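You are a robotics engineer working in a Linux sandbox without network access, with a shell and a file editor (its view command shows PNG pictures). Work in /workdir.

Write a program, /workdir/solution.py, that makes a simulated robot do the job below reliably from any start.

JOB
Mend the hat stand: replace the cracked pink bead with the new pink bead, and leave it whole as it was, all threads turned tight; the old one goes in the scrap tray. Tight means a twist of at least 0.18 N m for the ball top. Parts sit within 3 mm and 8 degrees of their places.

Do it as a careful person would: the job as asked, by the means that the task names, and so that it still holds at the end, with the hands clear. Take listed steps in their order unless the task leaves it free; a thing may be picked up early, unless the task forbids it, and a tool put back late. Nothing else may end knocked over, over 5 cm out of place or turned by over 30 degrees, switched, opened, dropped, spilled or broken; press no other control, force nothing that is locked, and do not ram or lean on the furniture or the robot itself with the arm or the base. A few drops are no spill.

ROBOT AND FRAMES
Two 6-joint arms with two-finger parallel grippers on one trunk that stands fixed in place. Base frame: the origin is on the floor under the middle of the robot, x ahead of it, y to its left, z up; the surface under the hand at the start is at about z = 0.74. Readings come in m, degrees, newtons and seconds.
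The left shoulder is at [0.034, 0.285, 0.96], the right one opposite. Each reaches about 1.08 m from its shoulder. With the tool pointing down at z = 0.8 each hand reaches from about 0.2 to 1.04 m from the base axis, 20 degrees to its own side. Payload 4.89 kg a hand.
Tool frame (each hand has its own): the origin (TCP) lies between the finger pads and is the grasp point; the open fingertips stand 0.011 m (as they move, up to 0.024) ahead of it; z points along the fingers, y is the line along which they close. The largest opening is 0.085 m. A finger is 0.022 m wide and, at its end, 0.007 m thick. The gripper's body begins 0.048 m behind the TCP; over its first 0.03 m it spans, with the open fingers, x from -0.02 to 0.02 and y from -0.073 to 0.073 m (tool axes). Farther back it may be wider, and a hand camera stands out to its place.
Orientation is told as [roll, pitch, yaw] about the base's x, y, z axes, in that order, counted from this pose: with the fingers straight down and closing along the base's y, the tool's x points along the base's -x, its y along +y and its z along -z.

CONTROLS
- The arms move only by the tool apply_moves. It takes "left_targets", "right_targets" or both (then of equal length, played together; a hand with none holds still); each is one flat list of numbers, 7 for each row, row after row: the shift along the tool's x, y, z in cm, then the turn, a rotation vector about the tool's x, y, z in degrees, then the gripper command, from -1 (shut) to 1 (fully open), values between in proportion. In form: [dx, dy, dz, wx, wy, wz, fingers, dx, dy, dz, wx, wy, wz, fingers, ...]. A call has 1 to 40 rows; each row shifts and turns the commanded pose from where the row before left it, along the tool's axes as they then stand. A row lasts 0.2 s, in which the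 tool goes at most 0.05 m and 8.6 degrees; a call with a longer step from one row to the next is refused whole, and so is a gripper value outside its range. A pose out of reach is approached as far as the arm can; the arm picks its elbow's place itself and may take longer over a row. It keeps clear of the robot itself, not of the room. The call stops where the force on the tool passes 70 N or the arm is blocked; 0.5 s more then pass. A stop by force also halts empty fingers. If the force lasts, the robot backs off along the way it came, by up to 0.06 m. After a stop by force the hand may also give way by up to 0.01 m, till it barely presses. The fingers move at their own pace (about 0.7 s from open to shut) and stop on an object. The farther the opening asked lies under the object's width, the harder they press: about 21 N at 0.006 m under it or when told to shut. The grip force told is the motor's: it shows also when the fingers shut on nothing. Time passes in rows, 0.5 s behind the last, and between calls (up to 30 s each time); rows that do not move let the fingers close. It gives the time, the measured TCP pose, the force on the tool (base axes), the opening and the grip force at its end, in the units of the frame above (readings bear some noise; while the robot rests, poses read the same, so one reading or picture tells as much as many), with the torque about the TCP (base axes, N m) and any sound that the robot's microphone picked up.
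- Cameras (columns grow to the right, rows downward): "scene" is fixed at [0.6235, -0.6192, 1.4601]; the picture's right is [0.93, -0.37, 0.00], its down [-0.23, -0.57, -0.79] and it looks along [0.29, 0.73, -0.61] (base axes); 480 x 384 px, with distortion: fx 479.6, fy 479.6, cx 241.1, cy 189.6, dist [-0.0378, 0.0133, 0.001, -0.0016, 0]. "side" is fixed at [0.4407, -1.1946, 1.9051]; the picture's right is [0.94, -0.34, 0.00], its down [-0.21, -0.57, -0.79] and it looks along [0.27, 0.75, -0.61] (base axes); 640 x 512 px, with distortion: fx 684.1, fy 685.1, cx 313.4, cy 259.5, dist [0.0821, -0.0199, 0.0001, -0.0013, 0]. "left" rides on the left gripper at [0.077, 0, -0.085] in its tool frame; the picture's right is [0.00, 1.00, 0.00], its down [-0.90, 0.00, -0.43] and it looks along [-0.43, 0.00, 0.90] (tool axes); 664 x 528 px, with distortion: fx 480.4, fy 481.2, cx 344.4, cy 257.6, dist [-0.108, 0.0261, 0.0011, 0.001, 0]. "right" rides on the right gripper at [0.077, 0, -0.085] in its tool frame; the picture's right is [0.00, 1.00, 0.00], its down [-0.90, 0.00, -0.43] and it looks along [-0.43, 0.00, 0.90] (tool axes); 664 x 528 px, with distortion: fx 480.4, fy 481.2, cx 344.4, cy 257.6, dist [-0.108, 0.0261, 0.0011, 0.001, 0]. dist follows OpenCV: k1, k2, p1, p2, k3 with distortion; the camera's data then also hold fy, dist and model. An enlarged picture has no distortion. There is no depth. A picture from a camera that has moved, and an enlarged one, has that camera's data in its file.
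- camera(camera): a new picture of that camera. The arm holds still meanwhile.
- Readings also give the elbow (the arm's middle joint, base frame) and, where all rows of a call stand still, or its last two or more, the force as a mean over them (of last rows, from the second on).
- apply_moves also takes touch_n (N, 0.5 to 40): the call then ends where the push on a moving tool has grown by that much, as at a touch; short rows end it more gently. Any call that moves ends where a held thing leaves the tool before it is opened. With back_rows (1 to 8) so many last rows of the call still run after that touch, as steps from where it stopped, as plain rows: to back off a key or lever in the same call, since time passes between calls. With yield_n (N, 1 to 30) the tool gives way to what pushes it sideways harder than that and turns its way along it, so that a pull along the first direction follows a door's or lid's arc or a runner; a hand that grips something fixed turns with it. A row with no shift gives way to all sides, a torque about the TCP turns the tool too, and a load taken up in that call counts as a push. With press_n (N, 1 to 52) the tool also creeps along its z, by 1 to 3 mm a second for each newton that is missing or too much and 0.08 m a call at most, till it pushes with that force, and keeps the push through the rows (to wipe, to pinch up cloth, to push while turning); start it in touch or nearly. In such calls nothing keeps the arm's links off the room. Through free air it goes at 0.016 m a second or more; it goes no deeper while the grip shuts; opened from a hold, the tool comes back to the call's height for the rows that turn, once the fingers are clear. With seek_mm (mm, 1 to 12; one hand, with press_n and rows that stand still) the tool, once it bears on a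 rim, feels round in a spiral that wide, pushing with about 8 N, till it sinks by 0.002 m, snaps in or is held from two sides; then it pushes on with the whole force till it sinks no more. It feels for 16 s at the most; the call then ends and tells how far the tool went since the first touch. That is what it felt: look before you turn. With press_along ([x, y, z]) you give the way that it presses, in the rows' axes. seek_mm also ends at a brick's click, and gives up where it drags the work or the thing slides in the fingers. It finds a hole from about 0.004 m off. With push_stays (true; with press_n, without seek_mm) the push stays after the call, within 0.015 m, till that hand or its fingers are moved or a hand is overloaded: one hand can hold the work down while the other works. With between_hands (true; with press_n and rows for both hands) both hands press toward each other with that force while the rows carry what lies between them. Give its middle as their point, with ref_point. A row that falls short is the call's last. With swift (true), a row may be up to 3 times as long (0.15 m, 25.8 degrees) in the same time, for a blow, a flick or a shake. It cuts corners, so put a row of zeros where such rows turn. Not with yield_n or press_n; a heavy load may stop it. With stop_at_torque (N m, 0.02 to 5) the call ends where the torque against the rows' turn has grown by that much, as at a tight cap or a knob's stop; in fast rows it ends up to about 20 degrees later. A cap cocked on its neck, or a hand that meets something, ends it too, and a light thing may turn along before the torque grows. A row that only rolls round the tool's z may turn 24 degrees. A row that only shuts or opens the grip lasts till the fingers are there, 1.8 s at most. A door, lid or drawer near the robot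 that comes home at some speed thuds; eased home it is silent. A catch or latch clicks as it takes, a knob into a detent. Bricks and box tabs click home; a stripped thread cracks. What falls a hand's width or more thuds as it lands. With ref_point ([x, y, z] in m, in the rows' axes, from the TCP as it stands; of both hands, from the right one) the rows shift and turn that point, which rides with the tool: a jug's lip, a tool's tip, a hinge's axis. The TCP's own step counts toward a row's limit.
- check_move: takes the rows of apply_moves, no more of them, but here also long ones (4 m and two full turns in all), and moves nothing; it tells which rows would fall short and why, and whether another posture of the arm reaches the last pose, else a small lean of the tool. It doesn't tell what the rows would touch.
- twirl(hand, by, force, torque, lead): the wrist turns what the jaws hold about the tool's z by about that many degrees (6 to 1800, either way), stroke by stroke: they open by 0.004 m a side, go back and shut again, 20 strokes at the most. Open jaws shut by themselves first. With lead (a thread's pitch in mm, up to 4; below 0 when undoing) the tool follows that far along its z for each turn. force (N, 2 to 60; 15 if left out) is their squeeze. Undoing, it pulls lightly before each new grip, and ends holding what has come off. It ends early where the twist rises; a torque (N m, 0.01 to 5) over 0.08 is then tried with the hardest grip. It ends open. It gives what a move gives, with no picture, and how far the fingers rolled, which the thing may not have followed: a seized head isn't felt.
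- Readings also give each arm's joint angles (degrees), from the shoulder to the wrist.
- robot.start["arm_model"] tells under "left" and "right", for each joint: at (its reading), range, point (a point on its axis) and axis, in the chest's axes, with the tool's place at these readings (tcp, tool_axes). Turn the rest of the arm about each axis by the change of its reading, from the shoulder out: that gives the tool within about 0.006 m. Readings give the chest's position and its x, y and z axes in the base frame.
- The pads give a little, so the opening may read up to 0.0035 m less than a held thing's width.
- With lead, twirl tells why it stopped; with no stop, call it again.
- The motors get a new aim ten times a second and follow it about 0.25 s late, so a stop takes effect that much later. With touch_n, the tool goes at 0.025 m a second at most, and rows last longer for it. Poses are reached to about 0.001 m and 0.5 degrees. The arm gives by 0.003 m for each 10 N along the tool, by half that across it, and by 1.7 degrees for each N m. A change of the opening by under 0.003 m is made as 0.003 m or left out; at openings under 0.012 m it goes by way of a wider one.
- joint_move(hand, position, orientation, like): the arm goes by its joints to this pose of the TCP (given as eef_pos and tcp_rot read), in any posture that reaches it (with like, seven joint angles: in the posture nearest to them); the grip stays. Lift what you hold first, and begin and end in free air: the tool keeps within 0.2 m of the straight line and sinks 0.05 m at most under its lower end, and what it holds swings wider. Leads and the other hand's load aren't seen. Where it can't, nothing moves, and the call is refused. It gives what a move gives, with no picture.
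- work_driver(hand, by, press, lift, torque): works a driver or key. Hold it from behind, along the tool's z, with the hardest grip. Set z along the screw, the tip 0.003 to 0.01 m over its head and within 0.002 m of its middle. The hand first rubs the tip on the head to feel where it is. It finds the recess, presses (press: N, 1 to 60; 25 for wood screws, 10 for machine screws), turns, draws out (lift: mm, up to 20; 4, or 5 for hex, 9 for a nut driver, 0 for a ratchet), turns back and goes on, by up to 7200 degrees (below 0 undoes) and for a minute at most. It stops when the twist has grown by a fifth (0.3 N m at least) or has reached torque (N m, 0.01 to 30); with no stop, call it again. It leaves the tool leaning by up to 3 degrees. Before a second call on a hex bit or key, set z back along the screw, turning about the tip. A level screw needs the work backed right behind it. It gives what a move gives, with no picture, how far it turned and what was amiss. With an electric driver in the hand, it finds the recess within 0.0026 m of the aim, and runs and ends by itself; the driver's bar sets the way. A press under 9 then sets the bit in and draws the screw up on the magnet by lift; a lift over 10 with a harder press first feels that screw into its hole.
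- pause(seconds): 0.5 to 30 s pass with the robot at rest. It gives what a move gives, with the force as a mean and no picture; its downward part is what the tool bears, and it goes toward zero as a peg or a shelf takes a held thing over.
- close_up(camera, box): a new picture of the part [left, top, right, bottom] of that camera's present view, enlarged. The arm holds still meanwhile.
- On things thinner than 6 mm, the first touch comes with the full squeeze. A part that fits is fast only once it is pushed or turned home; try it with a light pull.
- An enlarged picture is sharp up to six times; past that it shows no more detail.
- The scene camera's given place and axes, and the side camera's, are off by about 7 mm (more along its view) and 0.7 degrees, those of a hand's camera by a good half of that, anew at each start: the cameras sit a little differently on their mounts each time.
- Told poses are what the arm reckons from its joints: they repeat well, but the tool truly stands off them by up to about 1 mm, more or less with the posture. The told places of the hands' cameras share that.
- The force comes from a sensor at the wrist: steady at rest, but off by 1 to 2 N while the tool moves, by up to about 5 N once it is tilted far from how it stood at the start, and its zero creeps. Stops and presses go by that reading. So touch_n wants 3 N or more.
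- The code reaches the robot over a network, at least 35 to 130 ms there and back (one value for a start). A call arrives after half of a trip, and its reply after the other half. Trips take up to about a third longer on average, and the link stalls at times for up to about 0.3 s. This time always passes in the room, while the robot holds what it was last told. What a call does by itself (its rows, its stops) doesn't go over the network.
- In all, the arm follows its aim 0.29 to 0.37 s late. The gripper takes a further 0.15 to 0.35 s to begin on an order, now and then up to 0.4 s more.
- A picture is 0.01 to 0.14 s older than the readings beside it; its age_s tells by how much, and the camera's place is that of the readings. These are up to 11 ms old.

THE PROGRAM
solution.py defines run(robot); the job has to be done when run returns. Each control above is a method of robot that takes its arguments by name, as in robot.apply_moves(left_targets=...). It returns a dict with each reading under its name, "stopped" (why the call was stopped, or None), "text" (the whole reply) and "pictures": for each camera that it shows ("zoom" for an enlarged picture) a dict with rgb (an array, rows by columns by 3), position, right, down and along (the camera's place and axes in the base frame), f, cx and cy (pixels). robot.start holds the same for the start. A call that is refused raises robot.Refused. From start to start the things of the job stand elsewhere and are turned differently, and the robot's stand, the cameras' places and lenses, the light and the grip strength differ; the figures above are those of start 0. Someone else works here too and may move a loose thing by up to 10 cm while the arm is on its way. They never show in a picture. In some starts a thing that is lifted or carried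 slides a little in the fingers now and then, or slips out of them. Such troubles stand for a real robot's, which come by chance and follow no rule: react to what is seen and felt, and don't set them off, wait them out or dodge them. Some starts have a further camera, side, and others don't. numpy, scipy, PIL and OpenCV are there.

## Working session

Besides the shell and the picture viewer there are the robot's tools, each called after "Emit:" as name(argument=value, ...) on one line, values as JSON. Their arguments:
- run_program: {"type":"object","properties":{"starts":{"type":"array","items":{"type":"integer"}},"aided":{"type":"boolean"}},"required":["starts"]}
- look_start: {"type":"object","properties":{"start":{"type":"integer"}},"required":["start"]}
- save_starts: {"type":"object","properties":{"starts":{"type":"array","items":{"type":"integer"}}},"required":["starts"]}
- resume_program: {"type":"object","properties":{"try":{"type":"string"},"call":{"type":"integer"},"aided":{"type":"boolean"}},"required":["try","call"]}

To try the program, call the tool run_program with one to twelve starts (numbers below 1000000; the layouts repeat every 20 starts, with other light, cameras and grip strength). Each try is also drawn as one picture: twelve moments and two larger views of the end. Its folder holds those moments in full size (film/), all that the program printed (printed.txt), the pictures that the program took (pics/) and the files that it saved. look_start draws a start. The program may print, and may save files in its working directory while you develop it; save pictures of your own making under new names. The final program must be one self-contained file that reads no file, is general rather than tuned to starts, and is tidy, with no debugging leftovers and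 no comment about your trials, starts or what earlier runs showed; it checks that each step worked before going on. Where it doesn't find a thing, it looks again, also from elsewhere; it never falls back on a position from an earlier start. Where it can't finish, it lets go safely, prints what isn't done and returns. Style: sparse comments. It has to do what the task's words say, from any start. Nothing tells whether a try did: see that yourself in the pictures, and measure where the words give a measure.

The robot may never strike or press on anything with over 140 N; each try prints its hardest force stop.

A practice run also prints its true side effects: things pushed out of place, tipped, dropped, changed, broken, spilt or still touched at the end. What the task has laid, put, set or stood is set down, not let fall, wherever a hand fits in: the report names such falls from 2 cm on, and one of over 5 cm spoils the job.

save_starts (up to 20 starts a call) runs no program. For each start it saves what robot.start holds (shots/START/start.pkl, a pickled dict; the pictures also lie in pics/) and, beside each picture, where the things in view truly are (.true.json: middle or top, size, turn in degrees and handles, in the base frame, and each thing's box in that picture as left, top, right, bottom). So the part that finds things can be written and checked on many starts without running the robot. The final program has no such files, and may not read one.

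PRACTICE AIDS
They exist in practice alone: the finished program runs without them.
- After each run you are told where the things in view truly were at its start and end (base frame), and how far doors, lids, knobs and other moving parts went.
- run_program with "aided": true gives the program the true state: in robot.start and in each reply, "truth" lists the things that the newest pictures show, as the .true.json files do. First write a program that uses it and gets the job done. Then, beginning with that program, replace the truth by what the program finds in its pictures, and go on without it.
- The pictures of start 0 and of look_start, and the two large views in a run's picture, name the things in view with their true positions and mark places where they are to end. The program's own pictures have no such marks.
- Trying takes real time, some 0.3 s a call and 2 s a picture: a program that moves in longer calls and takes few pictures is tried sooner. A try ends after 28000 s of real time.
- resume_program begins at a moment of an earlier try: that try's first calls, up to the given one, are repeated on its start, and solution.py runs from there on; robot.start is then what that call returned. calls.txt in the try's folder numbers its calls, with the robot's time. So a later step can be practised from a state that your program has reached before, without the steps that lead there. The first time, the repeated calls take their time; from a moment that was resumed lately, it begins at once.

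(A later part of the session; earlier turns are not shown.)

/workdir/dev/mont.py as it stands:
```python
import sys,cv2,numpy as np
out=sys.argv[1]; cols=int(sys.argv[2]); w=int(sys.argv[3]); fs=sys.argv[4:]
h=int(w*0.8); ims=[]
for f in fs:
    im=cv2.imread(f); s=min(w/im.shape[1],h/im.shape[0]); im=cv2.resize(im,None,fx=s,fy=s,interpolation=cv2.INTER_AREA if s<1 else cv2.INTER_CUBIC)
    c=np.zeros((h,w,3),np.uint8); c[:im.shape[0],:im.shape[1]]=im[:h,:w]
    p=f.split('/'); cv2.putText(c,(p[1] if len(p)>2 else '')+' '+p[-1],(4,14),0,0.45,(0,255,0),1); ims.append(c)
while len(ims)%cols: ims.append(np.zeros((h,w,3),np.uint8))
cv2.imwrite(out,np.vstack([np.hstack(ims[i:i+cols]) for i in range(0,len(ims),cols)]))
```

Emit:
run_program(starts=[25,27,29,30,32,35,38,39,21,23,36,34], aided=true)

```text
start 25: the program ran to its end; ended at 49 s after 35 calls; force stops 0; side effects: none; picture: runs/007_start25/film.png
truly, at the start (base frame, m): hat stand foot middle [0.835, 0.108, 0.835], turned -33.0 degrees; white bead middle [0.835, 0.108, 0.785], turned -33.0 degrees; yellow bead middle [0.835, 0.108, 0.821], turned -33.0 degrees; pink bead middle [0.883, 0.236, 0.767], turned -150.0 degrees; teal bead middle [0.835, 0.108, 0.893], turned -33.0 degrees; ball top middle [0.835, 0.108, 0.937], turned -33.0 degrees; cracked pink bead middle [0.835, 0.108, 0.857], turned -33.0 degrees; scrap top [0.803, -0.066, 0.753], turned -91.0 degrees
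truly, at the end (base frame, m): hat stand foot middle [0.835, 0.108, 0.835], turned -33.0 degrees; white bead middle [0.835, 0.108, 0.785], turned -33.0 degrees; yellow bead middle [0.835, 0.108, 0.821], turned -33.0 degrees; pink bead middle [0.883, 0.236, 0.767], turned -150.0 degrees; teal bead middle [0.835, 0.108, 0.893], turned -33.0 degrees; ball top middle [0.835, 0.108, 0.937], turned -33.0 degrees; cracked pink bead middle [0.835, 0.108, 0.857], turned -33.0 degrees; scrap top [0.803, -0.066, 0.753], turned -91.0 degrees; mending board middle [0.886, 0.133, 0.744], turned -91.0 degrees; scrap tray middle [0.803, -0.066, 0.761], turned -91.0 degrees

start 27: the program ran to its end; ended at 50 s after 35 calls; force stops 0; side effects: none; picture: runs/007_start27/film.png
truly, at the start (base frame, m): hat stand foot middle [0.798, 0.043, 0.835], turned -79.0 degrees; white bead middle [0.798, 0.043, 0.785], turned -79.0 degrees; yellow bead middle [0.798, 0.043, 0.821], turned -79.0 degrees; pink bead middle [0.759, 0.27, 0.767], turned -61.0 degrees; teal bead middle [0.798, 0.043, 0.893], turned -79.0 degrees; ball top middle [0.798, 0.043, 0.937], turned -79.0 degrees; cracked pink bead middle [0.798, 0.043, 0.857], turned -79.0 degrees; scrap top [0.773, -0.182, 0.753], turned -91.0 degrees; scrap tray middle [0.773, -0.182, 0.761], turned -91.0 degrees
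truly, at the end (base frame, m): hat stand foot middle [0.798, 0.043, 0.835], turned -79.0 degrees; white bead middle [0.798, 0.043, 0.785], turned -79.0 degrees; yellow bead middle [0.798, 0.043, 0.821], turned -79.0 degrees; pink bead middle [0.759, 0.27, 0.767], turned -61.0 degrees; teal bead middle [0.798, 0.043, 0.893], turned -79.0 degrees; ball top middle [0.798, 0.043, 0.937], turned -79.0 degrees; cracked pink bead middle [0.798, 0.043, 0.857], turned -79.0 degrees; scrap top [0.773, -0.182, 0.753], turned -91.0 degrees; mending board middle [0.856, 0.017, 0.744], turned -91.0 degrees; scrap tray middle [0.773, -0.182, 0.761], turned -91.0 degrees

start 29: the program ran to its end; ended at 48 s after 35 calls; force stops 0; side effects: none; picture: runs/007_start29/film.png
truly, at the start (base frame, m): hat stand foot middle [0.818, 0.035, 0.835], turned -115.0 degrees; white bead middle [0.818, 0.035, 0.785], turned -115.0 degrees; yellow bead middle [0.818, 0.035, 0.821], turned -115.0 degrees; pink bead middle [0.689, -0.003, 0.767], turned -25.0 degrees; teal bead middle [0.818, 0.035, 0.893], turned -115.0 degrees; ball top middle [0.818, 0.035, 0.937], turned -115.0 degrees; cracked pink bead middle [0.818, 0.035, 0.857], turned -115.0 degrees; scrap top [0.777, -0.19, 0.753], turned -88.0 degrees; scrap tray middle [0.777, -0.19, 0.761], turned -88.0 degrees
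truly, at the end (base frame, m): hat stand foot middle [0.818, 0.035, 0.835], turned -115.0 degrees; white bead middle [0.818, 0.035, 0.785], turned -115.0 degrees; yellow bead middle [0.818, 0.035, 0.821], turned -115.0 degrees; pink bead middle [0.689, -0.003, 0.767], turned -25.0 degrees; teal bead middle [0.818, 0.035, 0.893], turned -115.0 degrees; ball top middle [0.818, 0.035, 0.937], turned -115.0 degrees; cracked pink bead middle [0.818, 0.035, 0.857], turned -115.0 degrees; scrap top [0.777, -0.19, 0.753], turned -88.0 degrees; mending board middle [0.851, 0.012, 0.744], turned -88.0 degrees; scrap tray middle [0.777, -0.19, 0.761], turned -88.0 degrees; hat stand leaflet middle [1.159, 0.104, 0.873], turned -88.0 degrees

start 30: the program ran to its end; ended at 47 s after 35 calls; force stops 0; side effects: none; picture: runs/007_start30/film.png
truly, at the start (base frame, m): hat stand foot middle [0.793, -0.07, 0.835], turned -59.0 degrees; white bead middle [0.793, -0.07, 0.785], turned -59.0 degrees; yellow bead middle [0.793, -0.07, 0.821], turned -59.0 degrees; pink bead middle [0.837, 0.153, 0.767], turned 23.0 degrees; teal bead middle [0.793, -0.07, 0.893], turned -59.0 degrees; ball top middle [0.793, -0.07, 0.937], turned -59.0 degrees; cracked pink bead middle [0.793, -0.07, 0.857], turned -59.0 degrees; scrap top [0.754, -0.217, 0.753], turned -94.0 degrees; scrap tray middle [0.754, -0.217, 0.761], turned -94.0 degrees
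truly, at the end (base frame, m): hat stand foot middle [0.793, -0.07, 0.835], turned -59.0 degrees; white bead middle [0.793, -0.07, 0.785], turned -59.0 degrees; yellow bead middle [0.793, -0.07, 0.821], turned -59.0 degrees; pink bead middle [0.837, 0.153, 0.767], turned 23.0 degrees; teal bead middle [0.793, -0.07, 0.893], turned -59.0 degrees; ball top middle [0.793, -0.07, 0.937], turned -59.0 degrees; cracked pink bead middle [0.793, -0.07, 0.857], turned -59.0 degrees; scrap top [0.754, -0.217, 0.753], turned -94.0 degrees; mending board middle [0.848, -0.024, 0.744], turned -94.0 degrees; scrap tray middle [0.754, -0.217, 0.761], turned -94.0 degrees

start 32: the program ran to its end; ended at 50 s after 35 calls; force stops 0; side effects: none; picture: runs/007_start32/film.png
truly, at the start (base frame, m): hat stand foot middle [0.755, -0.005, 0.835], turned -53.0 degrees; white bead middle [0.755, -0.005, 0.785], turned -53.0 degrees; yellow bead middle [0.755, -0.005, 0.821], turned -53.0 degrees; pink bead middle [0.759, 0.245, 0.767], turned 154.0 degrees; teal bead middle [0.755, -0.005, 0.893], turned -53.0 degrees; ball top middle [0.755, -0.005, 0.937], turned -53.0 degrees; cracked pink bead middle [0.755, -0.005, 0.857], turned -53.0 degrees; scrap top [0.749, -0.189, 0.753], turned -86.0 degrees; scrap tray middle [0.749, -0.189, 0.761], turned -86.0 degrees
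truly, at the end (base frame, m): hat stand foot middle [0.755, -0.005, 0.835], turned -53.0 degrees; white bead middle [0.755, -0.005, 0.785], turned -53.0 degrees; yellow bead middle [0.755, -0.005, 0.821], turned -53.0 degrees; pink bead middle [0.759, 0.245, 0.767], turned 154.0 degrees; teal bead middle [0.755, -0.005, 0.893], turned -53.0 degrees; ball top middle [0.755, -0.005, 0.937], turned -53.0 degrees; cracked pink bead middle [0.755, -0.005, 0.857], turned -53.0 degrees; scrap top [0.749, -0.189, 0.753], turned -86.0 degrees; mending board middle [0.816, 0.016, 0.744], turned -86.0 degrees; scrap tray middle [0.749, -0.189, 0.761], turned -86.0 degrees

start 35: the program ran to its end; ended at 48 s after 35 calls; force stops 0; side effects: none; picture: runs/007_start35/film.png
truly, at the start (base frame, m): hat stand foot middle [0.807, -0.011, 0.835], turned -84.0 degrees; white bead middle [0.807, -0.011, 0.785], turned -84.0 degrees; yellow bead middle [0.807, -0.011, 0.821], turned -84.0 degrees; pink bead middle [0.824, 0.099, 0.767], turned -145.0 degrees; teal bead middle [0.807, -0.011, 0.893], turned -84.0 degrees; ball top middle [0.807, -0.011, 0.937], turned -84.0 degrees; cracked pink bead middle [0.807, -0.011, 0.857], turned -84.0 degrees; scrap top [0.794, -0.159, 0.753], turned -87.0 degrees; scrap tray middle [0.794, -0.159, 0.761], turned -87.0 degrees
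truly, at the end (base frame, m): hat stand foot middle [0.807, -0.011, 0.835], turned -84.0 degrees; white bead middle [0.807, -0.011, 0.785], turned -84.0 degrees; yellow bead middle [0.807, -0.011, 0.821], turned -84.0 degrees; pink bead middle [0.824, 0.099, 0.767], turned -145.0 degrees; teal bead middle [0.807, -0.011, 0.893], turned -84.0 degrees; ball top middle [0.807, -0.011, 0.937], turned -84.0 degrees; cracked pink bead middle [0.807, -0.011, 0.857], turned -84.0 degrees; scrap top [0.794, -0.159, 0.753], turned -87.0 degrees; mending board middle [0.865, 0.044, 0.744], turned -87.0 degrees; scrap tray middle [0.794, -0.159, 0.761], turned -87.0 degrees

start 38: the program ran to its end; ended at 47 s after 35 calls; force stops 0; side effects: none; picture: runs/007_start38/film.png
truly, at the start (base frame, m): hat stand foot middle [0.785, 0.175, 0.835], turned -91.0 degrees; white bead middle [0.785, 0.175, 0.785], turned -91.0 degrees; yellow bead middle [0.785, 0.175, 0.821], turned -91.0 degrees; pink bead middle [0.743, 0.305, 0.767], turned 1.0 degrees; teal bead middle [0.785, 0.175, 0.893], turned -91.0 degrees; ball top middle [0.785, 0.175, 0.937], turned -91.0 degrees; cracked pink bead middle [0.785, 0.175, 0.857], turned -91.0 degrees; scrap top [0.753, -0.088, 0.753], turned -84.0 degrees
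truly, at the end (base frame, m): hat stand foot middle [0.785, 0.175, 0.835], turned -91.0 degrees; white bead middle [0.785, 0.175, 0.785], turned -91.0 degrees; yellow bead middle [0.785, 0.175, 0.821], turned -91.0 degrees; pink bead middle [0.743, 0.305, 0.767], turned 1.0 degrees; teal bead middle [0.785, 0.175, 0.893], turned -91.0 degrees; ball top middle [0.785, 0.175, 0.937], turned -91.0 degrees; cracked pink bead middle [0.785, 0.175, 0.857], turned -91.0 degrees; scrap top [0.753, -0.088, 0.753], turned -84.0 degrees; mending board middle [0.812, 0.119, 0.744], turned -84.0 degrees; scrap tray middle [0.753, -0.088, 0.761], turned -84.0 degrees

start 39: the program ran to its end; ended at 50 s after 35 calls; force stops 0; side effects: none; picture: runs/007_start39/film.png
truly, at the start (base frame, m): hat stand foot middle [0.811, 0.078, 0.835], turned -101.0 degrees; white bead middle [0.811, 0.078, 0.785], turned -101.0 degrees; yellow bead middle [0.811, 0.078, 0.821], turned -101.0 degrees; pink bead middle [0.698, 0.126, 0.767], turned -73.0 degrees; teal bead middle [0.811, 0.078, 0.893], turned -101.0 degrees; ball top middle [0.811, 0.078, 0.937], turned -101.0 degrees; cracked pink bead middle [0.811, 0.078, 0.857], turned -101.0 degrees; scrap top [0.756, -0.123, 0.753], turned -94.0 degrees; scrap tray middle [0.756, -0.123, 0.761], turned -94.0 degrees
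truly, at the end (base frame, m): hat stand foot middle [0.811, 0.078, 0.835], turned -101.0 degrees; white bead middle [0.811, 0.078, 0.785], turned -101.0 degrees; yellow bead middle [0.811, 0.078, 0.821], turned -101.0 degrees; pink bead middle [0.698, 0.126, 0.767], turned -73.0 degrees; teal bead middle [0.811, 0.078, 0.893], turned -101.0 degrees; ball top middle [0.811, 0.078, 0.937], turned -101.0 degrees; cracked pink bead middle [0.811, 0.078, 0.857], turned -101.0 degrees; scrap top [0.756, -0.123, 0.753], turned -94.0 degrees; mending board middle [0.848, 0.072, 0.744], turned -94.0 degrees; scrap tray middle [0.756, -0.123, 0.761], turned -94.0 degrees; hat stand leaflet middle [1.176, 0.098, 0.873], turned -92.0 degrees

start 21: the program ran to its end; ended at 49 s after 35 calls; force stops 0; side effects: none; picture: runs/007_start21/film.png
truly, at the start (base frame, m): hat stand foot middle [0.871, 0.159, 0.835], turned -112.0 degrees; white bead middle [0.871, 0.159, 0.785], turned -112.0 degrees; yellow bead middle [0.871, 0.159, 0.821], turned -112.0 degrees; pink bead middle [0.741, 0.054, 0.767], turned 178.0 degrees; teal bead middle [0.871, 0.159, 0.893], turned -112.0 degrees; ball top middle [0.871, 0.159, 0.937], turned -112.0 degrees; cracked pink bead middle [0.871, 0.159, 0.857], turned -112.0 degrees; scrap top [0.819, -0.079, 0.753], turned -87.0 degrees; scrap tray middle [0.819, -0.079, 0.761], turned -87.0 degrees
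truly, at the end (base frame, m): hat stand foot middle [0.871, 0.159, 0.835], turned -112.0 degrees; white bead middle [0.871, 0.159, 0.785], turned -112.0 degrees; yellow bead middle [0.871, 0.159, 0.821], turned -112.0 degrees; pink bead middle [0.741, 0.054, 0.767], turned 178.0 degrees; teal bead middle [0.871, 0.159, 0.893], turned -112.0 degrees; ball top middle [0.871, 0.159, 0.937], turned -112.0 degrees; cracked pink bead middle [0.871, 0.159, 0.857], turned -112.0 degrees; scrap top [0.819, -0.079, 0.753], turned -87.0 degrees; mending board middle [0.888, 0.125, 0.744], turned -87.0 degrees; scrap tray middle [0.819, -0.079, 0.761], turned -87.0 degrees; hat stand leaflet middle [1.205, 0.188, 0.873], turned -90.0 degrees

start 23: the program ran to its end; ended at 6 s after 5 calls; force stops 0; side effects: none; picture: runs/007_start23/film.png
truly, at the start (base frame, m): hat stand foot middle [0.897, -0.105, 0.835], turned -82.0 degrees; white bead middle [0.897, -0.105, 0.785], turned -82.0 degrees; yellow bead middle [0.897, -0.105, 0.821], turned -82.0 degrees; pink bead middle [0.781, 0.16, 0.767], turned 150.0 degrees; teal bead middle [0.897, -0.105, 0.893], turned -82.0 degrees; ball top middle [0.897, -0.105, 0.937], turned -82.0 degrees; cracked pink bead middle [0.897, -0.105, 0.857], turned -82.0 degrees; scrap top [0.754, -0.002, 0.753], turned -178.0 degrees; scrap tray middle [0.754, -0.002, 0.761], turned -178.0 degrees
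truly, at the end (base frame, m): hat stand foot middle [0.897, -0.105, 0.835], turned -82.0 degrees; white bead middle [0.897, -0.105, 0.785], turned -82.0 degrees; yellow bead middle [0.897, -0.105, 0.821], turned -82.0 degrees; pink bead middle [0.781, 0.16, 0.767], turned 150.0 degrees; teal bead middle [0.897, -0.105, 0.893], turned -82.0 degrees; ball top middle [0.897, -0.105, 0.937], turned -82.0 degrees; cracked pink bead middle [0.897, -0.105, 0.857], turned -82.0 degrees; scrap top [0.754, -0.002, 0.753], turned -178.0 degrees; scrap tray middle [0.754, -0.002, 0.761], turned -178.0 degrees

start 36: the program ran to its end; ended at 7 s after 5 calls; force stops 0; side effects: none; picture: runs/007_start36/film.png
truly, at the start (base frame, m): hat stand foot middle [0.908, 0.192, 0.835], turned -102.0 degrees; white bead middle [0.908, 0.192, 0.785], turned -102.0 degrees; yellow bead middle [0.908, 0.192, 0.821], turned -102.0 degrees; pink bead middle [0.989, 0.302, 0.767], turned 135.0 degrees; teal bead middle [0.908, 0.192, 0.893], turned -102.0 degrees; ball top middle [0.908, 0.192, 0.937], turned -102.0 degrees; cracked pink bead middle [0.908, 0.192, 0.857], turned -102.0 degrees; scrap top [0.865, -0.043, 0.753], turned -97.0 degrees
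truly, at the end (base frame, m): hat stand foot middle [0.908, 0.192, 0.835], turned -102.0 degrees; white bead middle [0.908, 0.192, 0.785], turned -102.0 degrees; yellow bead middle [0.908, 0.192, 0.821], turned -102.0 degrees; pink bead middle [0.989, 0.302, 0.767], turned 135.0 degrees; teal bead middle [0.908, 0.192, 0.893], turned -102.0 degrees; ball top middle [0.908, 0.192, 0.937], turned -102.0 degrees; cracked pink bead middle [0.908, 0.192, 0.857], turned -102.0 degrees; scrap top [0.865, -0.043, 0.753], turned -97.0 degrees

start 34: the program ran to its end; ended at 6 s after 5 calls; force stops 0; side effects: none; picture: runs/007_start34/film.png
truly, at the start (base frame, m): hat stand foot middle [0.876, 0.102, 0.835], turned -83.0 degrees; white bead middle [0.876, 0.102, 0.785], turned -83.0 degrees; yellow bead middle [0.876, 0.102, 0.821], turned -83.0 degrees; pink bead middle [0.787, 0.253, 0.767], turned -176.0 degrees; teal bead middle [0.876, 0.102, 0.893], turned -83.0 degrees; ball top middle [0.876, 0.102, 0.937], turned -83.0 degrees; cracked pink bead middle [0.876, 0.102, 0.857], turned -83.0 degrees; scrap top [0.857, -0.056, 0.753], turned -94.0 degrees
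truly, at the end (base frame, m): hat stand foot middle [0.876, 0.102, 0.835], turned -83.0 degrees; white bead middle [0.876, 0.102, 0.785], turned -83.0 degrees; yellow bead middle [0.876, 0.102, 0.821], turned -83.0 degrees; pink bead middle [0.787, 0.253, 0.767], turned -176.0 degrees; teal bead middle [0.876, 0.102, 0.893], turned -83.0 degrees; ball top middle [0.876, 0.102, 0.937], turned -83.0 degrees; cracked pink bead middle [0.876, 0.102, 0.857], turned -83.0 degrees; scrap top [0.857, -0.056, 0.753], turned -94.0 degrees
```

```bash
cd /workdir; ls runs/007_start25; python3 dev/mont.py my/a.png 5 400 runs/007_start27/pics/0[0-9][1-9]_*.png runs/007_start{25,29,30,32,35,38,39,21}/pics/00[2]_*.png; ls runs/007_start27/pics | head -30
```

```text
calls.txt
film
film.png
log.pkl
pics
printed.txt
solution.py
000_left.json
000_left.png
000_right.json
000_right.png
000_scene.json
000_scene.png
000_side.json
000_side.png
002_left.json
002_left.png
004_right.json
004_right.png
009_left.json
009_left.png
013_left.json
013_left.png
016_left.json
016_left.png
020_left.json
020_left.png
023_left.json
023_left.png
028_left.json
028_left.png
031_left.json
031_left.png
035_left.json
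035_left.png
039_left.json
039_left.png
```

```bash
cd /workdir && ls . dev runs my && cat dev/lib1.py && cat dev/p5.py
```

```text
.:
dev
my
pics
runs
shots
solution.py
start0

dev:
lib0.py
lib1.py
mont.py
p1.py
p2.py
p3.py
p4.py
p5.py
p6.py
show.sh
t_fing.py
v0.py

my:
a.png
m_left.png
m_right.png
m_scene.png

runs:
002_start0
003_start0
004_start0
005_start0
006_start0
006_start3
007_start21
007_start23
007_start25
007_start27
007_start29
007_start30
007_start32
007_start34
007_start35
007_start36
007_start38
007_start39
import numpy as np, cv2, pickle
from scipy.spatial.transform import Rotation as Rot
R0 = np.diag([-1.0, 1.0, -1.0])
UP = np.array([0, 0, 1.0])
def rot(yaw=0, pitch=0, roll=0):
    return Rot.from_euler('xyz', [roll, pitch, yaw], degrees=True).as_matrix() @ R0
def wrap(a): return (a + 180) % 360 - 180
def gcmd(w): return float(np.clip(w / 0.085 * 2 - 1, -1, 1))
def posture(side, p, R):
    s = 1 if side == 'left' else -1
    w = p - 0.242 * R[:, 2] - [0.06, 0.42 * s, 0.96]
    az = np.arctan2(w[1], w[0]) + s * np.arcsin(0.134 / np.hypot(w[0], w[1]))
    u = np.array([np.cos(az), np.sin(az), 0]); n = np.cross(UP, u)
    a5 = np.cross(R[:, 2], n); a5 /= np.linalg.norm(a5)
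    q = w - 0.1 * a5
    reach = np.hypot(q @ u, q[2])
    j6 = np.degrees(np.arctan2(-R[:, 1] @ a5, -R[:, 0] @ a5))
    return reach, j6, np.degrees(az)
class Arm:
    def __init__(s, bot, side):
        s.b = bot; s.side = side; s.g = 1.0
    def get(s, k): return s.b.last[s.side + '_' + k]
    @property
    def p(s): return np.array(s.get('eef_pos'))
    @property
    def R(s):
        r, p, y = s.get('tcp_rot'); return rot(y, p, r)
    @property
    def yaw(s):
        az = posture(s.side, s.p, s.R)[2]
        j6 = s.get('joint angles')[6] * (1 if s.side == 'left' else -1)
        return az + j6 + wrap(s.get('tcp_rot')[2] - az - j6)
    def send(s, rows, **kw):
        for i in range(0, len(rows), 40):
            rep = s.b.note(s.b.r.apply_moves(**{s.side + '_targets': [float(x) for r in rows[i:i + 40] for x in r]}, **kw))
            if rep['stopped']: break
        return rep
    def go(s, p=None, yaw=None, pitch=None, w=None, step=0.04, tail=1, **kw):
        if w is not None: s.g = gcmd(w)
        p0, R, y0 = s.p, s.R, s.yaw; r0, t0 = s.get('tcp_rot')[:2]
        p = p0 if p is None else np.array(p, float); yaw = y0 if yaw is None else yaw; pitch = t0 if pitch is None else pitch
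        n = max(1, int(np.ceil(max(np.linalg.norm(p - p0) / step, np.hypot(yaw - y0, pitch - t0) / 8))))
        rows = []
        for i in range(1, n + 1):
            f = i / n; Rn = rot(y0 + (yaw - y0) * f, t0 + (pitch - t0) * f, r0 * (1 - f))
            rows.append([*(R.T @ (p - p0) / n * 100), *Rot.from_matrix(R.T @ Rn).as_rotvec(degrees=True), s.g]); R = Rn
        return s.send(rows + [[0] * 6 + [s.g]] * tail, **kw)
    def roll(s, deg, dz=0, tail=2, rate=24, **kw):
        n = int(np.ceil(abs(deg) / rate))
        return s.send([[0, 0, -dz * 100 / n, 0, 0, -deg / n, s.g]] * n + [[0] * 6 + [s.g]] * tail, **kw)
    def grip(s, w):
        s.g = gcmd(w); return s.send([[0] * 6 + [s.g]])
    def still(s, n=3): return s.send([[0] * 6 + [s.g]] * n)
    def say(s, tag='', things=()):
        rep = s.b.last; h = s.side
        extra = [l for l in rep['text'].split('\n') if not l.startswith(('left', 'right', 'chest', 'clock'))]
        print(f"[{tag}] t={rep['clock']} p={rep[h+'_eef_pos']} r={rep[h+'_tcp_rot']} F={rep[h+'_force']} T={rep[h+'_torque']} w={rep[h+'_width']} gf={rep[h+'_gripper_force']} el={rep[h+'_joint angles'][3]} j6={rep[h+'_joint angles'][6]} stop={str(rep["stopped"])[:60]}", [e for e in extra if not e.startswith("stopped")] or "")
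        if things:
            print('        ', ' | '.join(f"{n}: {s.b.truth[n]['centre']} y{s.b.truth[n]['yaw']} t{s.b.truth[n]['tilt']}" for n in things if n in s.b.truth))
class Bot:
    def __init__(s, robot):
        s.r = robot; s.last = robot.start; s.truth = {}
        s.note(robot.start); s.left = Arm(s, 'left'); s.right = Arm(s, 'right')
    def note(s, rep):
        if 'left_eef_pos' in rep: s.last = rep
        for o in rep.get('truth') or []: s.truth[o['name']] = o
        return rep
    def cam(s, c): return s.note(s.r.camera(camera=c))['pictures'][c]
    def T(s, n): return np.array(s.truth[n].get('centre', s.truth[n].get('top')))
def project(pic, P):
    d = np.array(P) - pic['position']; z = d @ pic['along']
    x, y = d @ pic['right'] / z, d @ pic['down'] / z
    if 'dist' in pic:
        k1, k2, p1, p2, _ = pic['dist']; r2 = x * x + y * y; g = 1 + k1 * r2 + k2 * r2 * r2
        x, y = x * g + 2 * p1 * x * y + p2 * (r2 + 2 * x * x), y * g + p1 * (r2 + 2 * y * y) + 2 * p2 * x * y
    return np.array([pic['f'] * x + pic['cx'], pic.get('fy', pic['f']) * y + pic['cy']]), z
def zoom(b, cam, P, r):
    pic = b.cam(cam); (u, v), z = project(pic, P); s = r * pic['f'] / z
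    return b.note(b.r.close_up(camera=cam, box=[int(u - 1.25 * s), int(v - s), int(u + 1.25 * s), int(v + s)]))['pictures']['zoom']
TH=('ball top','hat stand foot')
BZ=0.749
def az_of(side,p): return posture(side,np.array(p),rot())[2]
def rho(side,p): return np.hypot(p[0]-0.06,p[1]-(0.42 if side=='left' else -0.42))
def settle(a,p,yaw=None,pitch=None):
    yaw=a.yaw if yaw is None else yaw
    for i in range(4):
        a.go(p,yaw,pitch,tail=2)
        if np.linalg.norm(a.p-p)<0.00025: break
def turn(a,deg,dz=0,tail=2,rate=None,**kw):
    tilted=abs(a.get('tcp_rot')[1])>2
    n=int(np.ceil(abs(deg)/(rate or (8 if tilted else 24)))); ax=a.R.T@UP if tilted else np.array([0,0,-1.0])
    return a.send([[*(ax*dz*100/n),*(ax*deg/n),a.g]]*n+[[0]*6+[a.g]]*tail,**kw)
def fresh(b,n,a=None):
    for c in ([a.side] if a else [])+['scene','side','left','right']:
        b.truth.pop(n,None); b.cam(c)
        if n in b.truth: return b.T(n)
    raise Exception('lost '+n)
def inhand(b,a,n,tag):
    p=fresh(b,n,a); print(f"<{tag}> t={b.last['clock']} {n} inhand", np.round(a.R.T@(p-a.p)*1000,1), 'tilt',b.truth[n]['tilt'],'w',a.get('width'), 'at',p, [l for l in b.last['text'].split('\n') if not l.startswith(('left','right','chest','clock'))])
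    if np.linalg.norm(p-a.p)>0.03:
        for i in range(3):
            b.note(b.r.pause(seconds=2)); print('   dropped',fresh(b,n),b.truth[n])
        raise SystemExit
def home(a): 
    s=1 if a.side=='left' else -1
    p=a.p; a.go([p[0]-0.05,p[1],max(p[2],0.99)]); a.go([0.55,0.38*s,1.08],0,0,w=0.085)
def spot(b,a,taken):
    c=b.T('hat stand foot'); best=None
    for dx in np.arange(-0.06,0.07,0.02):
        for dy in np.arange(-0.4,0.41,0.02):
            p=np.array([c[0]+dx,c[1]+dy,BZ])
            cl=min([np.linalg.norm((p-q)[:2])-r for q,r in taken]+[0.11])
            if rho(a.side,p)>0.88: continue
            s=cl-0.1*abs(dy)-0.1*abs(dx)
            if best is None or s>best[0]: best=(s,p)
    return best[1]
def upyaw(a,p):
    az=az_of(a.side,p); return az+(160 if a.side=='left' else -160)
def pick_bead(b,a,n,P=35):
    for i in range(3):
        p=fresh(b,n); yaw=upyaw(a,p); z=rot(yaw,P)[:,2]
        a.go([*a.p[:2],max(a.p[2],0.99)]); a.go([*(p-z*0.09)[:2],0.99],yaw,P,w=0.07); a.go(p-z*0.09,tail=2)
        if np.linalg.norm(fresh(b,n,a)-p)>0.003: print('MOVED',n,p,b.T(n)); continue
        a.go(p-z*0.006,step=0.02); settle(a,p-z*0.006,yaw,P)
        if np.linalg.norm(fresh(b,n,a)-p)>0.003: print('MOVED late',n,p,b.T(n)); continue
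        break
    a.grip(0); inhand(b,a,n,'grip')
    a.go([*a.p[:2],0.955],step=0.01); inhand(b,a,n,'lift')
def put(b,a,n,p,h,yaw,P):
    off=a.p-b.T(n); d=yaw-a.yaw; off=Rot.from_euler('z',d,degrees=True).apply(off)
    a.go([*(p+off)[:2],a.p[2]],yaw,P,step=0.03); inhand(b,a,n,'carried')
    off=a.p-b.T(n)
    a.go(p+off+UP*(h+0.008),step=0.03); inhand(b,a,n,'low'); a.go(a.p-UP*0.02,step=0.002,touch_n=4); a.say('touch'); a.grip(0.075); a.go(a.p-a.R[:,2]*0.07); print('put',n,fresh(b,n,a),b.truth[n]['tilt'])
def thread(b,a,n,zc):
    c=fresh(b,'hat stand foot'); yaw=upyaw(a,c)
    off=Rot.from_euler('z',yaw-a.yaw,degrees=True).apply(a.p-b.T(n))
    a.go(np.array([c[0],c[1],0.949])+off,yaw,35,step=0.03); inhand(b,a,n,'carried'); c=fresh(b,'hat stand foot',a)
    off=a.p-b.T(n); settle(a,np.array([c[0],c[1],0.945])+off,yaw,35)
    a.go(np.array([c[0],c[1],zc-0.003])+off,step=0.003,touch_n=9); a.say('ins',(n,'hat stand foot')); inhand(b,a,n,'in')
    a.grip(0.075); a.go(a.p-a.R[:,2]*0.08,step=0.02); print('on',n,fresh(b,n,a),b.truth[n]['tilt'])
def run(robot):
    try: job(robot)
    except SystemExit: pass
def job(robot):
    b = Bot(robot)
    c=fresh(b,'ball top'); a=b.left if c[1]>0 else b.right; o=b.right if c[1]>0 else b.left
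    home(o); c[2]=0.9345
    az=az_of(a.side,c); P=0; H=150
    if posture(a.side,c+UP*0.013,rot(az))[0]>0.807:
        H=60
        for P in range(-6,-40,-2):
            if max(posture(a.side,c+UP*0.013,rot(az+y,P))[0] for y in (-H,H))<0.805: break
    print('pitch',P,'reach',posture(a.side,c+UP*0.013,rot(az,P)))
    u=np.array([np.cos(np.radians(az)),np.sin(np.radians(az)),0])
    def approach():
        a.go([*(c-u*0.09)[:2],1.0],az,P,w=0.085); a.go(c-u*0.09); 
    for i in range(3):
        approach(); q=fresh(b,'ball top',a)
        if np.linalg.norm((q-c)[:2])<0.003: break
        print('MOVED stand',c,q); c[:2]=q[:2]; a.go(a.p+UP*0.07)
    print('truth in move', len(a.go(c,step=0.02).get('truth') or []), list(b.last['pictures']))
    z=c[2]; tot=0
    for k in range(25):
        a.grip(0.066); turn(a,az-H-a.yaw,tail=0); settle(a,np.array([c[0],c[1],z]),pitch=P); a.grip(0)
        a.send([[*(a.R.T@UP*-(0.3 if k==0 else 0.1)),0,0,0,-1]]+[[0]*6+[-1]]*2)
        if k==0: a.say('pressed'); turn(a,30,rate=4,tail=0); a.send([[*(a.R.T@UP*0.2),0,0,0,-1]])
        d=2*H-(30 if k==0 else 0); tot+=2*H; z+=0.00125*2*H/360
        turn(a,d,0.00125*2*H/360,tail=3); f0=a.get('force')[2]
        if k%3==0 or tot>2000: b.cam('scene'); a.say(f'turned {tot}',TH)
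        if tot>1750:
            z0=a.p[2]; a.send([[*(a.R.T@UP*0.22),0,0,0,-1]]+[[0]*6+[-1]]*3); print('   pull',tot,f0,a.get('force')[2],round(a.p[2]-z0,4))
            if a.p[2]-z0>0.0012 and a.get('force')[2]>f0-5: 
                if tot>=2350: break
            a.send([[*(a.R.T@UP*-0.12),0,0,0,-1]])
    a.go([*a.p[:2],0.951],step=0.003); inhand(b,a,'ball top','off'); a.go(a.p-u*0.03,az,P); inhand(b,a,'ball top','back')
    fresh(b,'scrap'); fresh(b,'pink bead')
    taken=[(b.T('hat stand foot'),0.06),(b.T('scrap'),0.07),(b.T('pink bead'),0.025)]
    s1=spot(b,a,taken); taken.append((s1,0.03)); s2=spot(b,a,taken); print('spots',s1,s2)
    put(b,a,'ball top',s1,0.026,az_of(a.side,s1),P)
    pick_bead(b,a,'teal bead'); put(b,a,'teal bead',s2,0.018,upyaw(a,s2),35)
    cur=a
    def use(*ps):
        nonlocal cur
        n=min((b.left,b.right),key=lambda x:max(rho(x.side,p) for p in ps)-(0.08 if x is cur else 0))
        if n is not cur: home(cur)
        cur=n; return n
    h=use(c,fresh(b,'scrap')); pick_bead(b,h,'cracked pink bead'); t=fresh(b,'scrap'); put(b,h,'cracked pink bead',t,0.018,upyaw(h,t),35)
    h=use(c,fresh(b,'pink bead')); pick_bead(b,h,'pink bead'); thread(b,h,'pink bead',0.857)
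    if cur is not a: home(cur)
    pick_bead(b,a,'teal bead'); thread(b,a,'teal bead',0.893)
    for i in range(3):
        p=fresh(b,'ball top'); p[2]=0.7735; a.go([*a.p[:2],0.99]); a.go([*(p-u*0.03)[:2],0.99],az_of(a.side,p),P,w=0.085); a.go(p+UP*0.07)
        if np.linalg.norm((fresh(b,'ball top',a)-p)[:2])<0.003: break
        print('MOVED ball')
    a.go(p,step=0.02); settle(a,p,pitch=P); a.grip(0); inhand(b,a,'ball top','grip'); a.go([*(p-u*0.02)[:2],0.952],step=0.03); inhand(b,a,'ball top','lift')
    c=fresh(b,'hat stand foot'); c[2]=0.952
    a.go(c-u*0.03,az+H,P,step=0.03); inhand(b,a,'ball top','carried'); c[2]=0.949; settle(a,c,pitch=P); inhand(b,a,'ball top','over')
    a.go(c-UP*0.012,step=0.001,touch_n=5); b.cam('scene'); a.say('sit',TH)
    z=a.p[2]; tot=0
    for k in range(30):
        a.send([[*(a.R.T@UP*-0.12),0,0,0,-1]]+[[0]*6+[-1]]*2)
        y0=a.yaw; rep=turn(a,-2*H,-0.00125*2*H/360,tail=3,stop_at_torque=0.1,rate=12 if P==0 else 8); tot+=y0-a.yaw
        if k%3==0 or rep['stopped']: b.cam('scene'); a.say(f'screwed {tot:.0f}',TH)
        if rep['stopped']: break
        z-=0.00125*2*H/360
        a.grip(0.066); turn(a,az+H-a.yaw,tail=0); settle(a,np.array([c[0],c[1],z]),pitch=P); a.grip(0)
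    a.send([[*(a.R.T@UP*-0.4),0,0,0,-1]]+[[0]*6+[-1]]*3)
    for k in range(12):
        turn(a,-4,tail=4); b.cam('scene'); a.say('tight',TH)
        if a.get('torque')[2]>0.3: break
    a.grip(0.085); a.go(a.p-u*0.1); home(a)
```

```bash
cd /workdir && cat dev/v0.py && cat dev/t_fing.py && cat dev/p6.py && cat dev/show.sh dev/mont.py
```

```text
import cv2, json, pickle
import numpy as np
from scipy.ndimage import gaussian_filter1d
from scipy.optimize import least_squares
from scipy.spatial.transform import Rotation as Rot
UP = np.array([0.0, 0.0, 1.0]); DOWN_TOOL = np.diag([-1.0, 1.0, -1.0])
def unit(v): return v / np.linalg.norm(v, axis=-1, keepdims=True)
def orient(yaw, pitch=0.0, roll=0.0):
    return Rot.from_euler("xyz", [roll, pitch, yaw], degrees=True).as_matrix() @ DOWN_TOOL
class View:
    def __init__(self, pic, mount=np.zeros(6)):
        self.pic = pic
        self.rgb = pic["rgb"].astype(np.float32)
        axes = np.array([pic["right"], pic["down"], pic["along"]], float)
        self.eye = np.array(pic["position"]) + mount[:3] @ axes
        self.axes = Rot.from_rotvec(mount[3:]).as_matrix() @ axes
        self.focal = np.array([pic["f"], pic.get("fy", pic["f"])])
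        self.middle = np.array([pic["cx"], pic["cy"]]) + OFF
        self.dist = np.array(pic.get("dist", np.zeros(5)), float)
    def project(self, points):
        q = (points - self.eye) @ self.axes.T
        depth = np.maximum(q[..., 2], 1e-3)
        x, y = np.clip(q[..., 0] / depth, -2, 2), np.clip(q[..., 1] / depth, -2, 2)
        k1, k2, p1, p2, _ = self.dist
        r2 = x * x + y * y
        gain = 1 + k1 * r2 + k2 * r2 * r2
        u = x * gain + 2 * p1 * x * y + p2 * (r2 + 2 * x * x)
        v = y * gain + p1 * (r2 + 2 * y * y) + 2 * p2 * x * y
        return np.stack([u, v], -1) * self.focal + self.middle
    def ray(self, uv):
        flat = ((np.asarray(uv, float) - self.middle) / self.focal).reshape(-1, 1, 2)
        xy = cv2.undistortPoints(flat, np.eye(3), self.dist).reshape(np.shape(uv))
        return unit(np.concatenate([xy, np.ones_like(xy[..., :1])], -1) @ self.axes)
OFF = 0.0
def sample(img, uv):
    uv = np.asarray(uv, np.float32)
    return cv2.remap(img, uv[..., 0], uv[..., 1], cv2.INTER_LINEAR, borderMode=cv2.BORDER_REPLICATE)
def find_edges(img, uv, normal, span, sign=0):
    steps = np.arange(-span - 2, span + 2.01, 0.5)
    line = uv[:, None] + normal[:, None] * steps[:, None]
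    side = normal[:, None, ::-1] * [1, -1]
    profile = sum(sample(img, line + k * side) for k in (-1.2, 0, 1.2)) / 3
    slope = gaussian_filter1d(profile, 2.0, axis=1, order=1, mode="nearest")
    power = sign * slope if sign else np.linalg.norm(slope, axis=-1)
    best = 4 + np.argmax((power * (1 - 0.5 * (steps / (span + 2)) ** 2))[:, 4:-4], axis=1)
    a, b, c = (power[np.arange(len(uv)), best + k] for k in (-1, 0, 1))
    shift = np.clip(0.5 * (a - c) / np.minimum(a - 2 * b + c, -1e-9), -1, 1)
    return uv + normal * (steps[best] + 0.5 * shift)[:, None], b
def load(path):
    d = json.load(open(path + '.json')); d['rgb'] = cv2.imread(path + '.png')[..., ::-1]; return d
import sys; sys.path.insert(0,'dev')
from v0 import *
def edges(q):
    xf,xn,zt,yi,yo=q
    E=[((xf,yi,0.004),(xf,yi,-0.022),10),((-0.006,yi,zt),(0.006,yi,zt),8),((xn,0.0445,zt),(xn,0.0485,zt),5),((xn,yo,0.0075),(xn,yo,0.0025),4)]
    P=[];T=[];I=[]
    for s in (1,-1):
        for k,(a,b,n) in enumerate(E):
            a=np.array(a)*[1,s,1]; b=np.array(b)*[1,s,1]
            P+=list(np.linspace(a,b,n)); T+=[unit(b-a)]*n; I+=[k]*n
    return np.array(P),np.array(T),np.array(I)
Q=np.array([-0.011,0.011,0.011,0.0425,0.05])
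res=[];ims=[];N=[]
for s in range(20):
    d=pickle.load(open(f'shots/{s}/start.pkl','rb'))
    for h in ('left','right'):
        r,p,y=d[h+'_tcp_rot']; R=orient(y,p,r); t=np.array(d[h+'_eef_pos']); pic=d['pictures'][h]
        N.append([*(R.T@(pic['position']-t)),*(R.T@pic['along'])])
        P,T,I=edges(Q); W=P@R.T+t
        v=View(pic); g=cv2.GaussianBlur(np.sqrt(v.rgb.mean(2)),(0,0),0.6)
        uv=v.project(W); tg=unit(v.project(W+1e-4*T@R.T)-uv); n=tg[:,::-1]*[1,-1]
        cen=v.project(np.array([[0,0.046*np.sign(p[1]),-0.005] for p in P])@R.T+t)
        n*=np.sign(((uv-cen)*n).sum(1))[:,None]
        m=np.zeros(6)
        for span in (35,14,6,3):
            uv=View(pic,m).project(W); e,pw=find_edges(g,uv,n,span,1)
            f=lambda m:np.r_[((View(pic,m).project(W)-e)*n).sum(1),m[:3]/0.01,m[3:]/[0.001,0.001,0.01]]
            o=least_squares(f,m,loss='cauchy',f_scale=span/6,x_scale=0.001); m=o.x
        r=o.fun[:len(W)]
        res.append([*(m[:3]*1000),*np.degrees(m[3:]),*[np.median(r[I==k]) for k in range(4)],np.mean(abs(r)<1)])
        print(s,h,np.round(res[-1],2),d[h+'_width'])
        im=pic['rgb'].copy()
        for u in View(pic,m).project(W): cv2.circle(im,tuple(np.round(u).astype(int)),1,(0,255,0),-1)
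        ims.append(im[310:])
res=np.array(res); print(res.mean(0).round(2),res.std(0).round(2)); print(np.mean(N,0),np.std(N,0))
cv2.imwrite('my/a.png',np.vstack([np.hstack(ims[i*2:i*2+2]) for i in range(4)])[...,::-1])
def run(robot):
    b=Bot(robot); log=[]
    def shot(a,tag):
        pic=b.cam(a.side); log.append(dict(tag=tag,side=a.side,pic=pic,p=a.p,R=a.R,w=a.get('width'),truth=dict(b.truth)))
    for a,s in ((b.left,1),(b.right,-1)):
        a.go([0.6,0.2*s,1.1],0,-15); shot(a,'survey')
    c=b.T('ball top'); a,o,s=(b.left,b.right,1) if c[1]>0 else (b.right,b.left,-1)
    o.go([0.5,-0.4*s,1.1])
    az=posture(a.side,c,rot())[2]; u=np.array([np.cos(np.radians(az)),np.sin(np.radians(az)),0])
    if np.hypot(c[0]-0.06,c[1]-0.42*s)<0.865:
        for d,yaw,pitch in ((0.16,0,-45),(0.09,0,-30),(0.065,0,0),(0.065,-90,0),(0.065,-165,0),(0.065,90,0),(0.065,165,0),(0.07,160,35),(0.15,160,35),(0.09,160,55)):
            a.go([*a.p[:2],max(a.p[2],1.005)])
            a.go(c-rot(az+yaw,pitch)[:,2]*d,az+yaw,pitch,tail=3); shot(a,'ball')
    pickle.dump(log,open('log.pkl','wb'))
#!/bin/bash
d=${1:-$(ls -d runs/* | tail -1)}
cat $d/printed.txt | sed 's/stop=None//; s/hat stand //' | awk '/^ /{printf " %s",$0;next}{printf "\n%s",$0}' | tr -s ' \n' | cut -c1-${2:-300}
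import sys,cv2,numpy as np
out=sys.argv[1]; cols=int(sys.argv[2]); w=int(sys.argv[3]); fs=sys.argv[4:]
h=int(w*0.8); ims=[]
for f in fs:
    im=cv2.imread(f); s=min(w/im.shape[1],h/im.shape[0]); im=cv2.resize(im,None,fx=s,fy=s,interpolation=cv2.INTER_AREA if s<1 else cv2.INTER_CUBIC)
    c=np.zeros((h,w,3),np.uint8); c[:im.shape[0],:im.shape[1]]=im[:h,:w]
    p=f.split('/'); cv2.putText(c,(p[1] if len(p)>2 else '')+' '+p[-1],(4,14),0,0.45,(0,255,0),1); ims.append(c)
while len(ims)%cols: ims.append(np.zeros((h,w,3),np.uint8))
cv2.imwrite(out,np.vstack([np.hstack(ims[i:i+cols]) for i in range(0,len(ims),cols)]))
```

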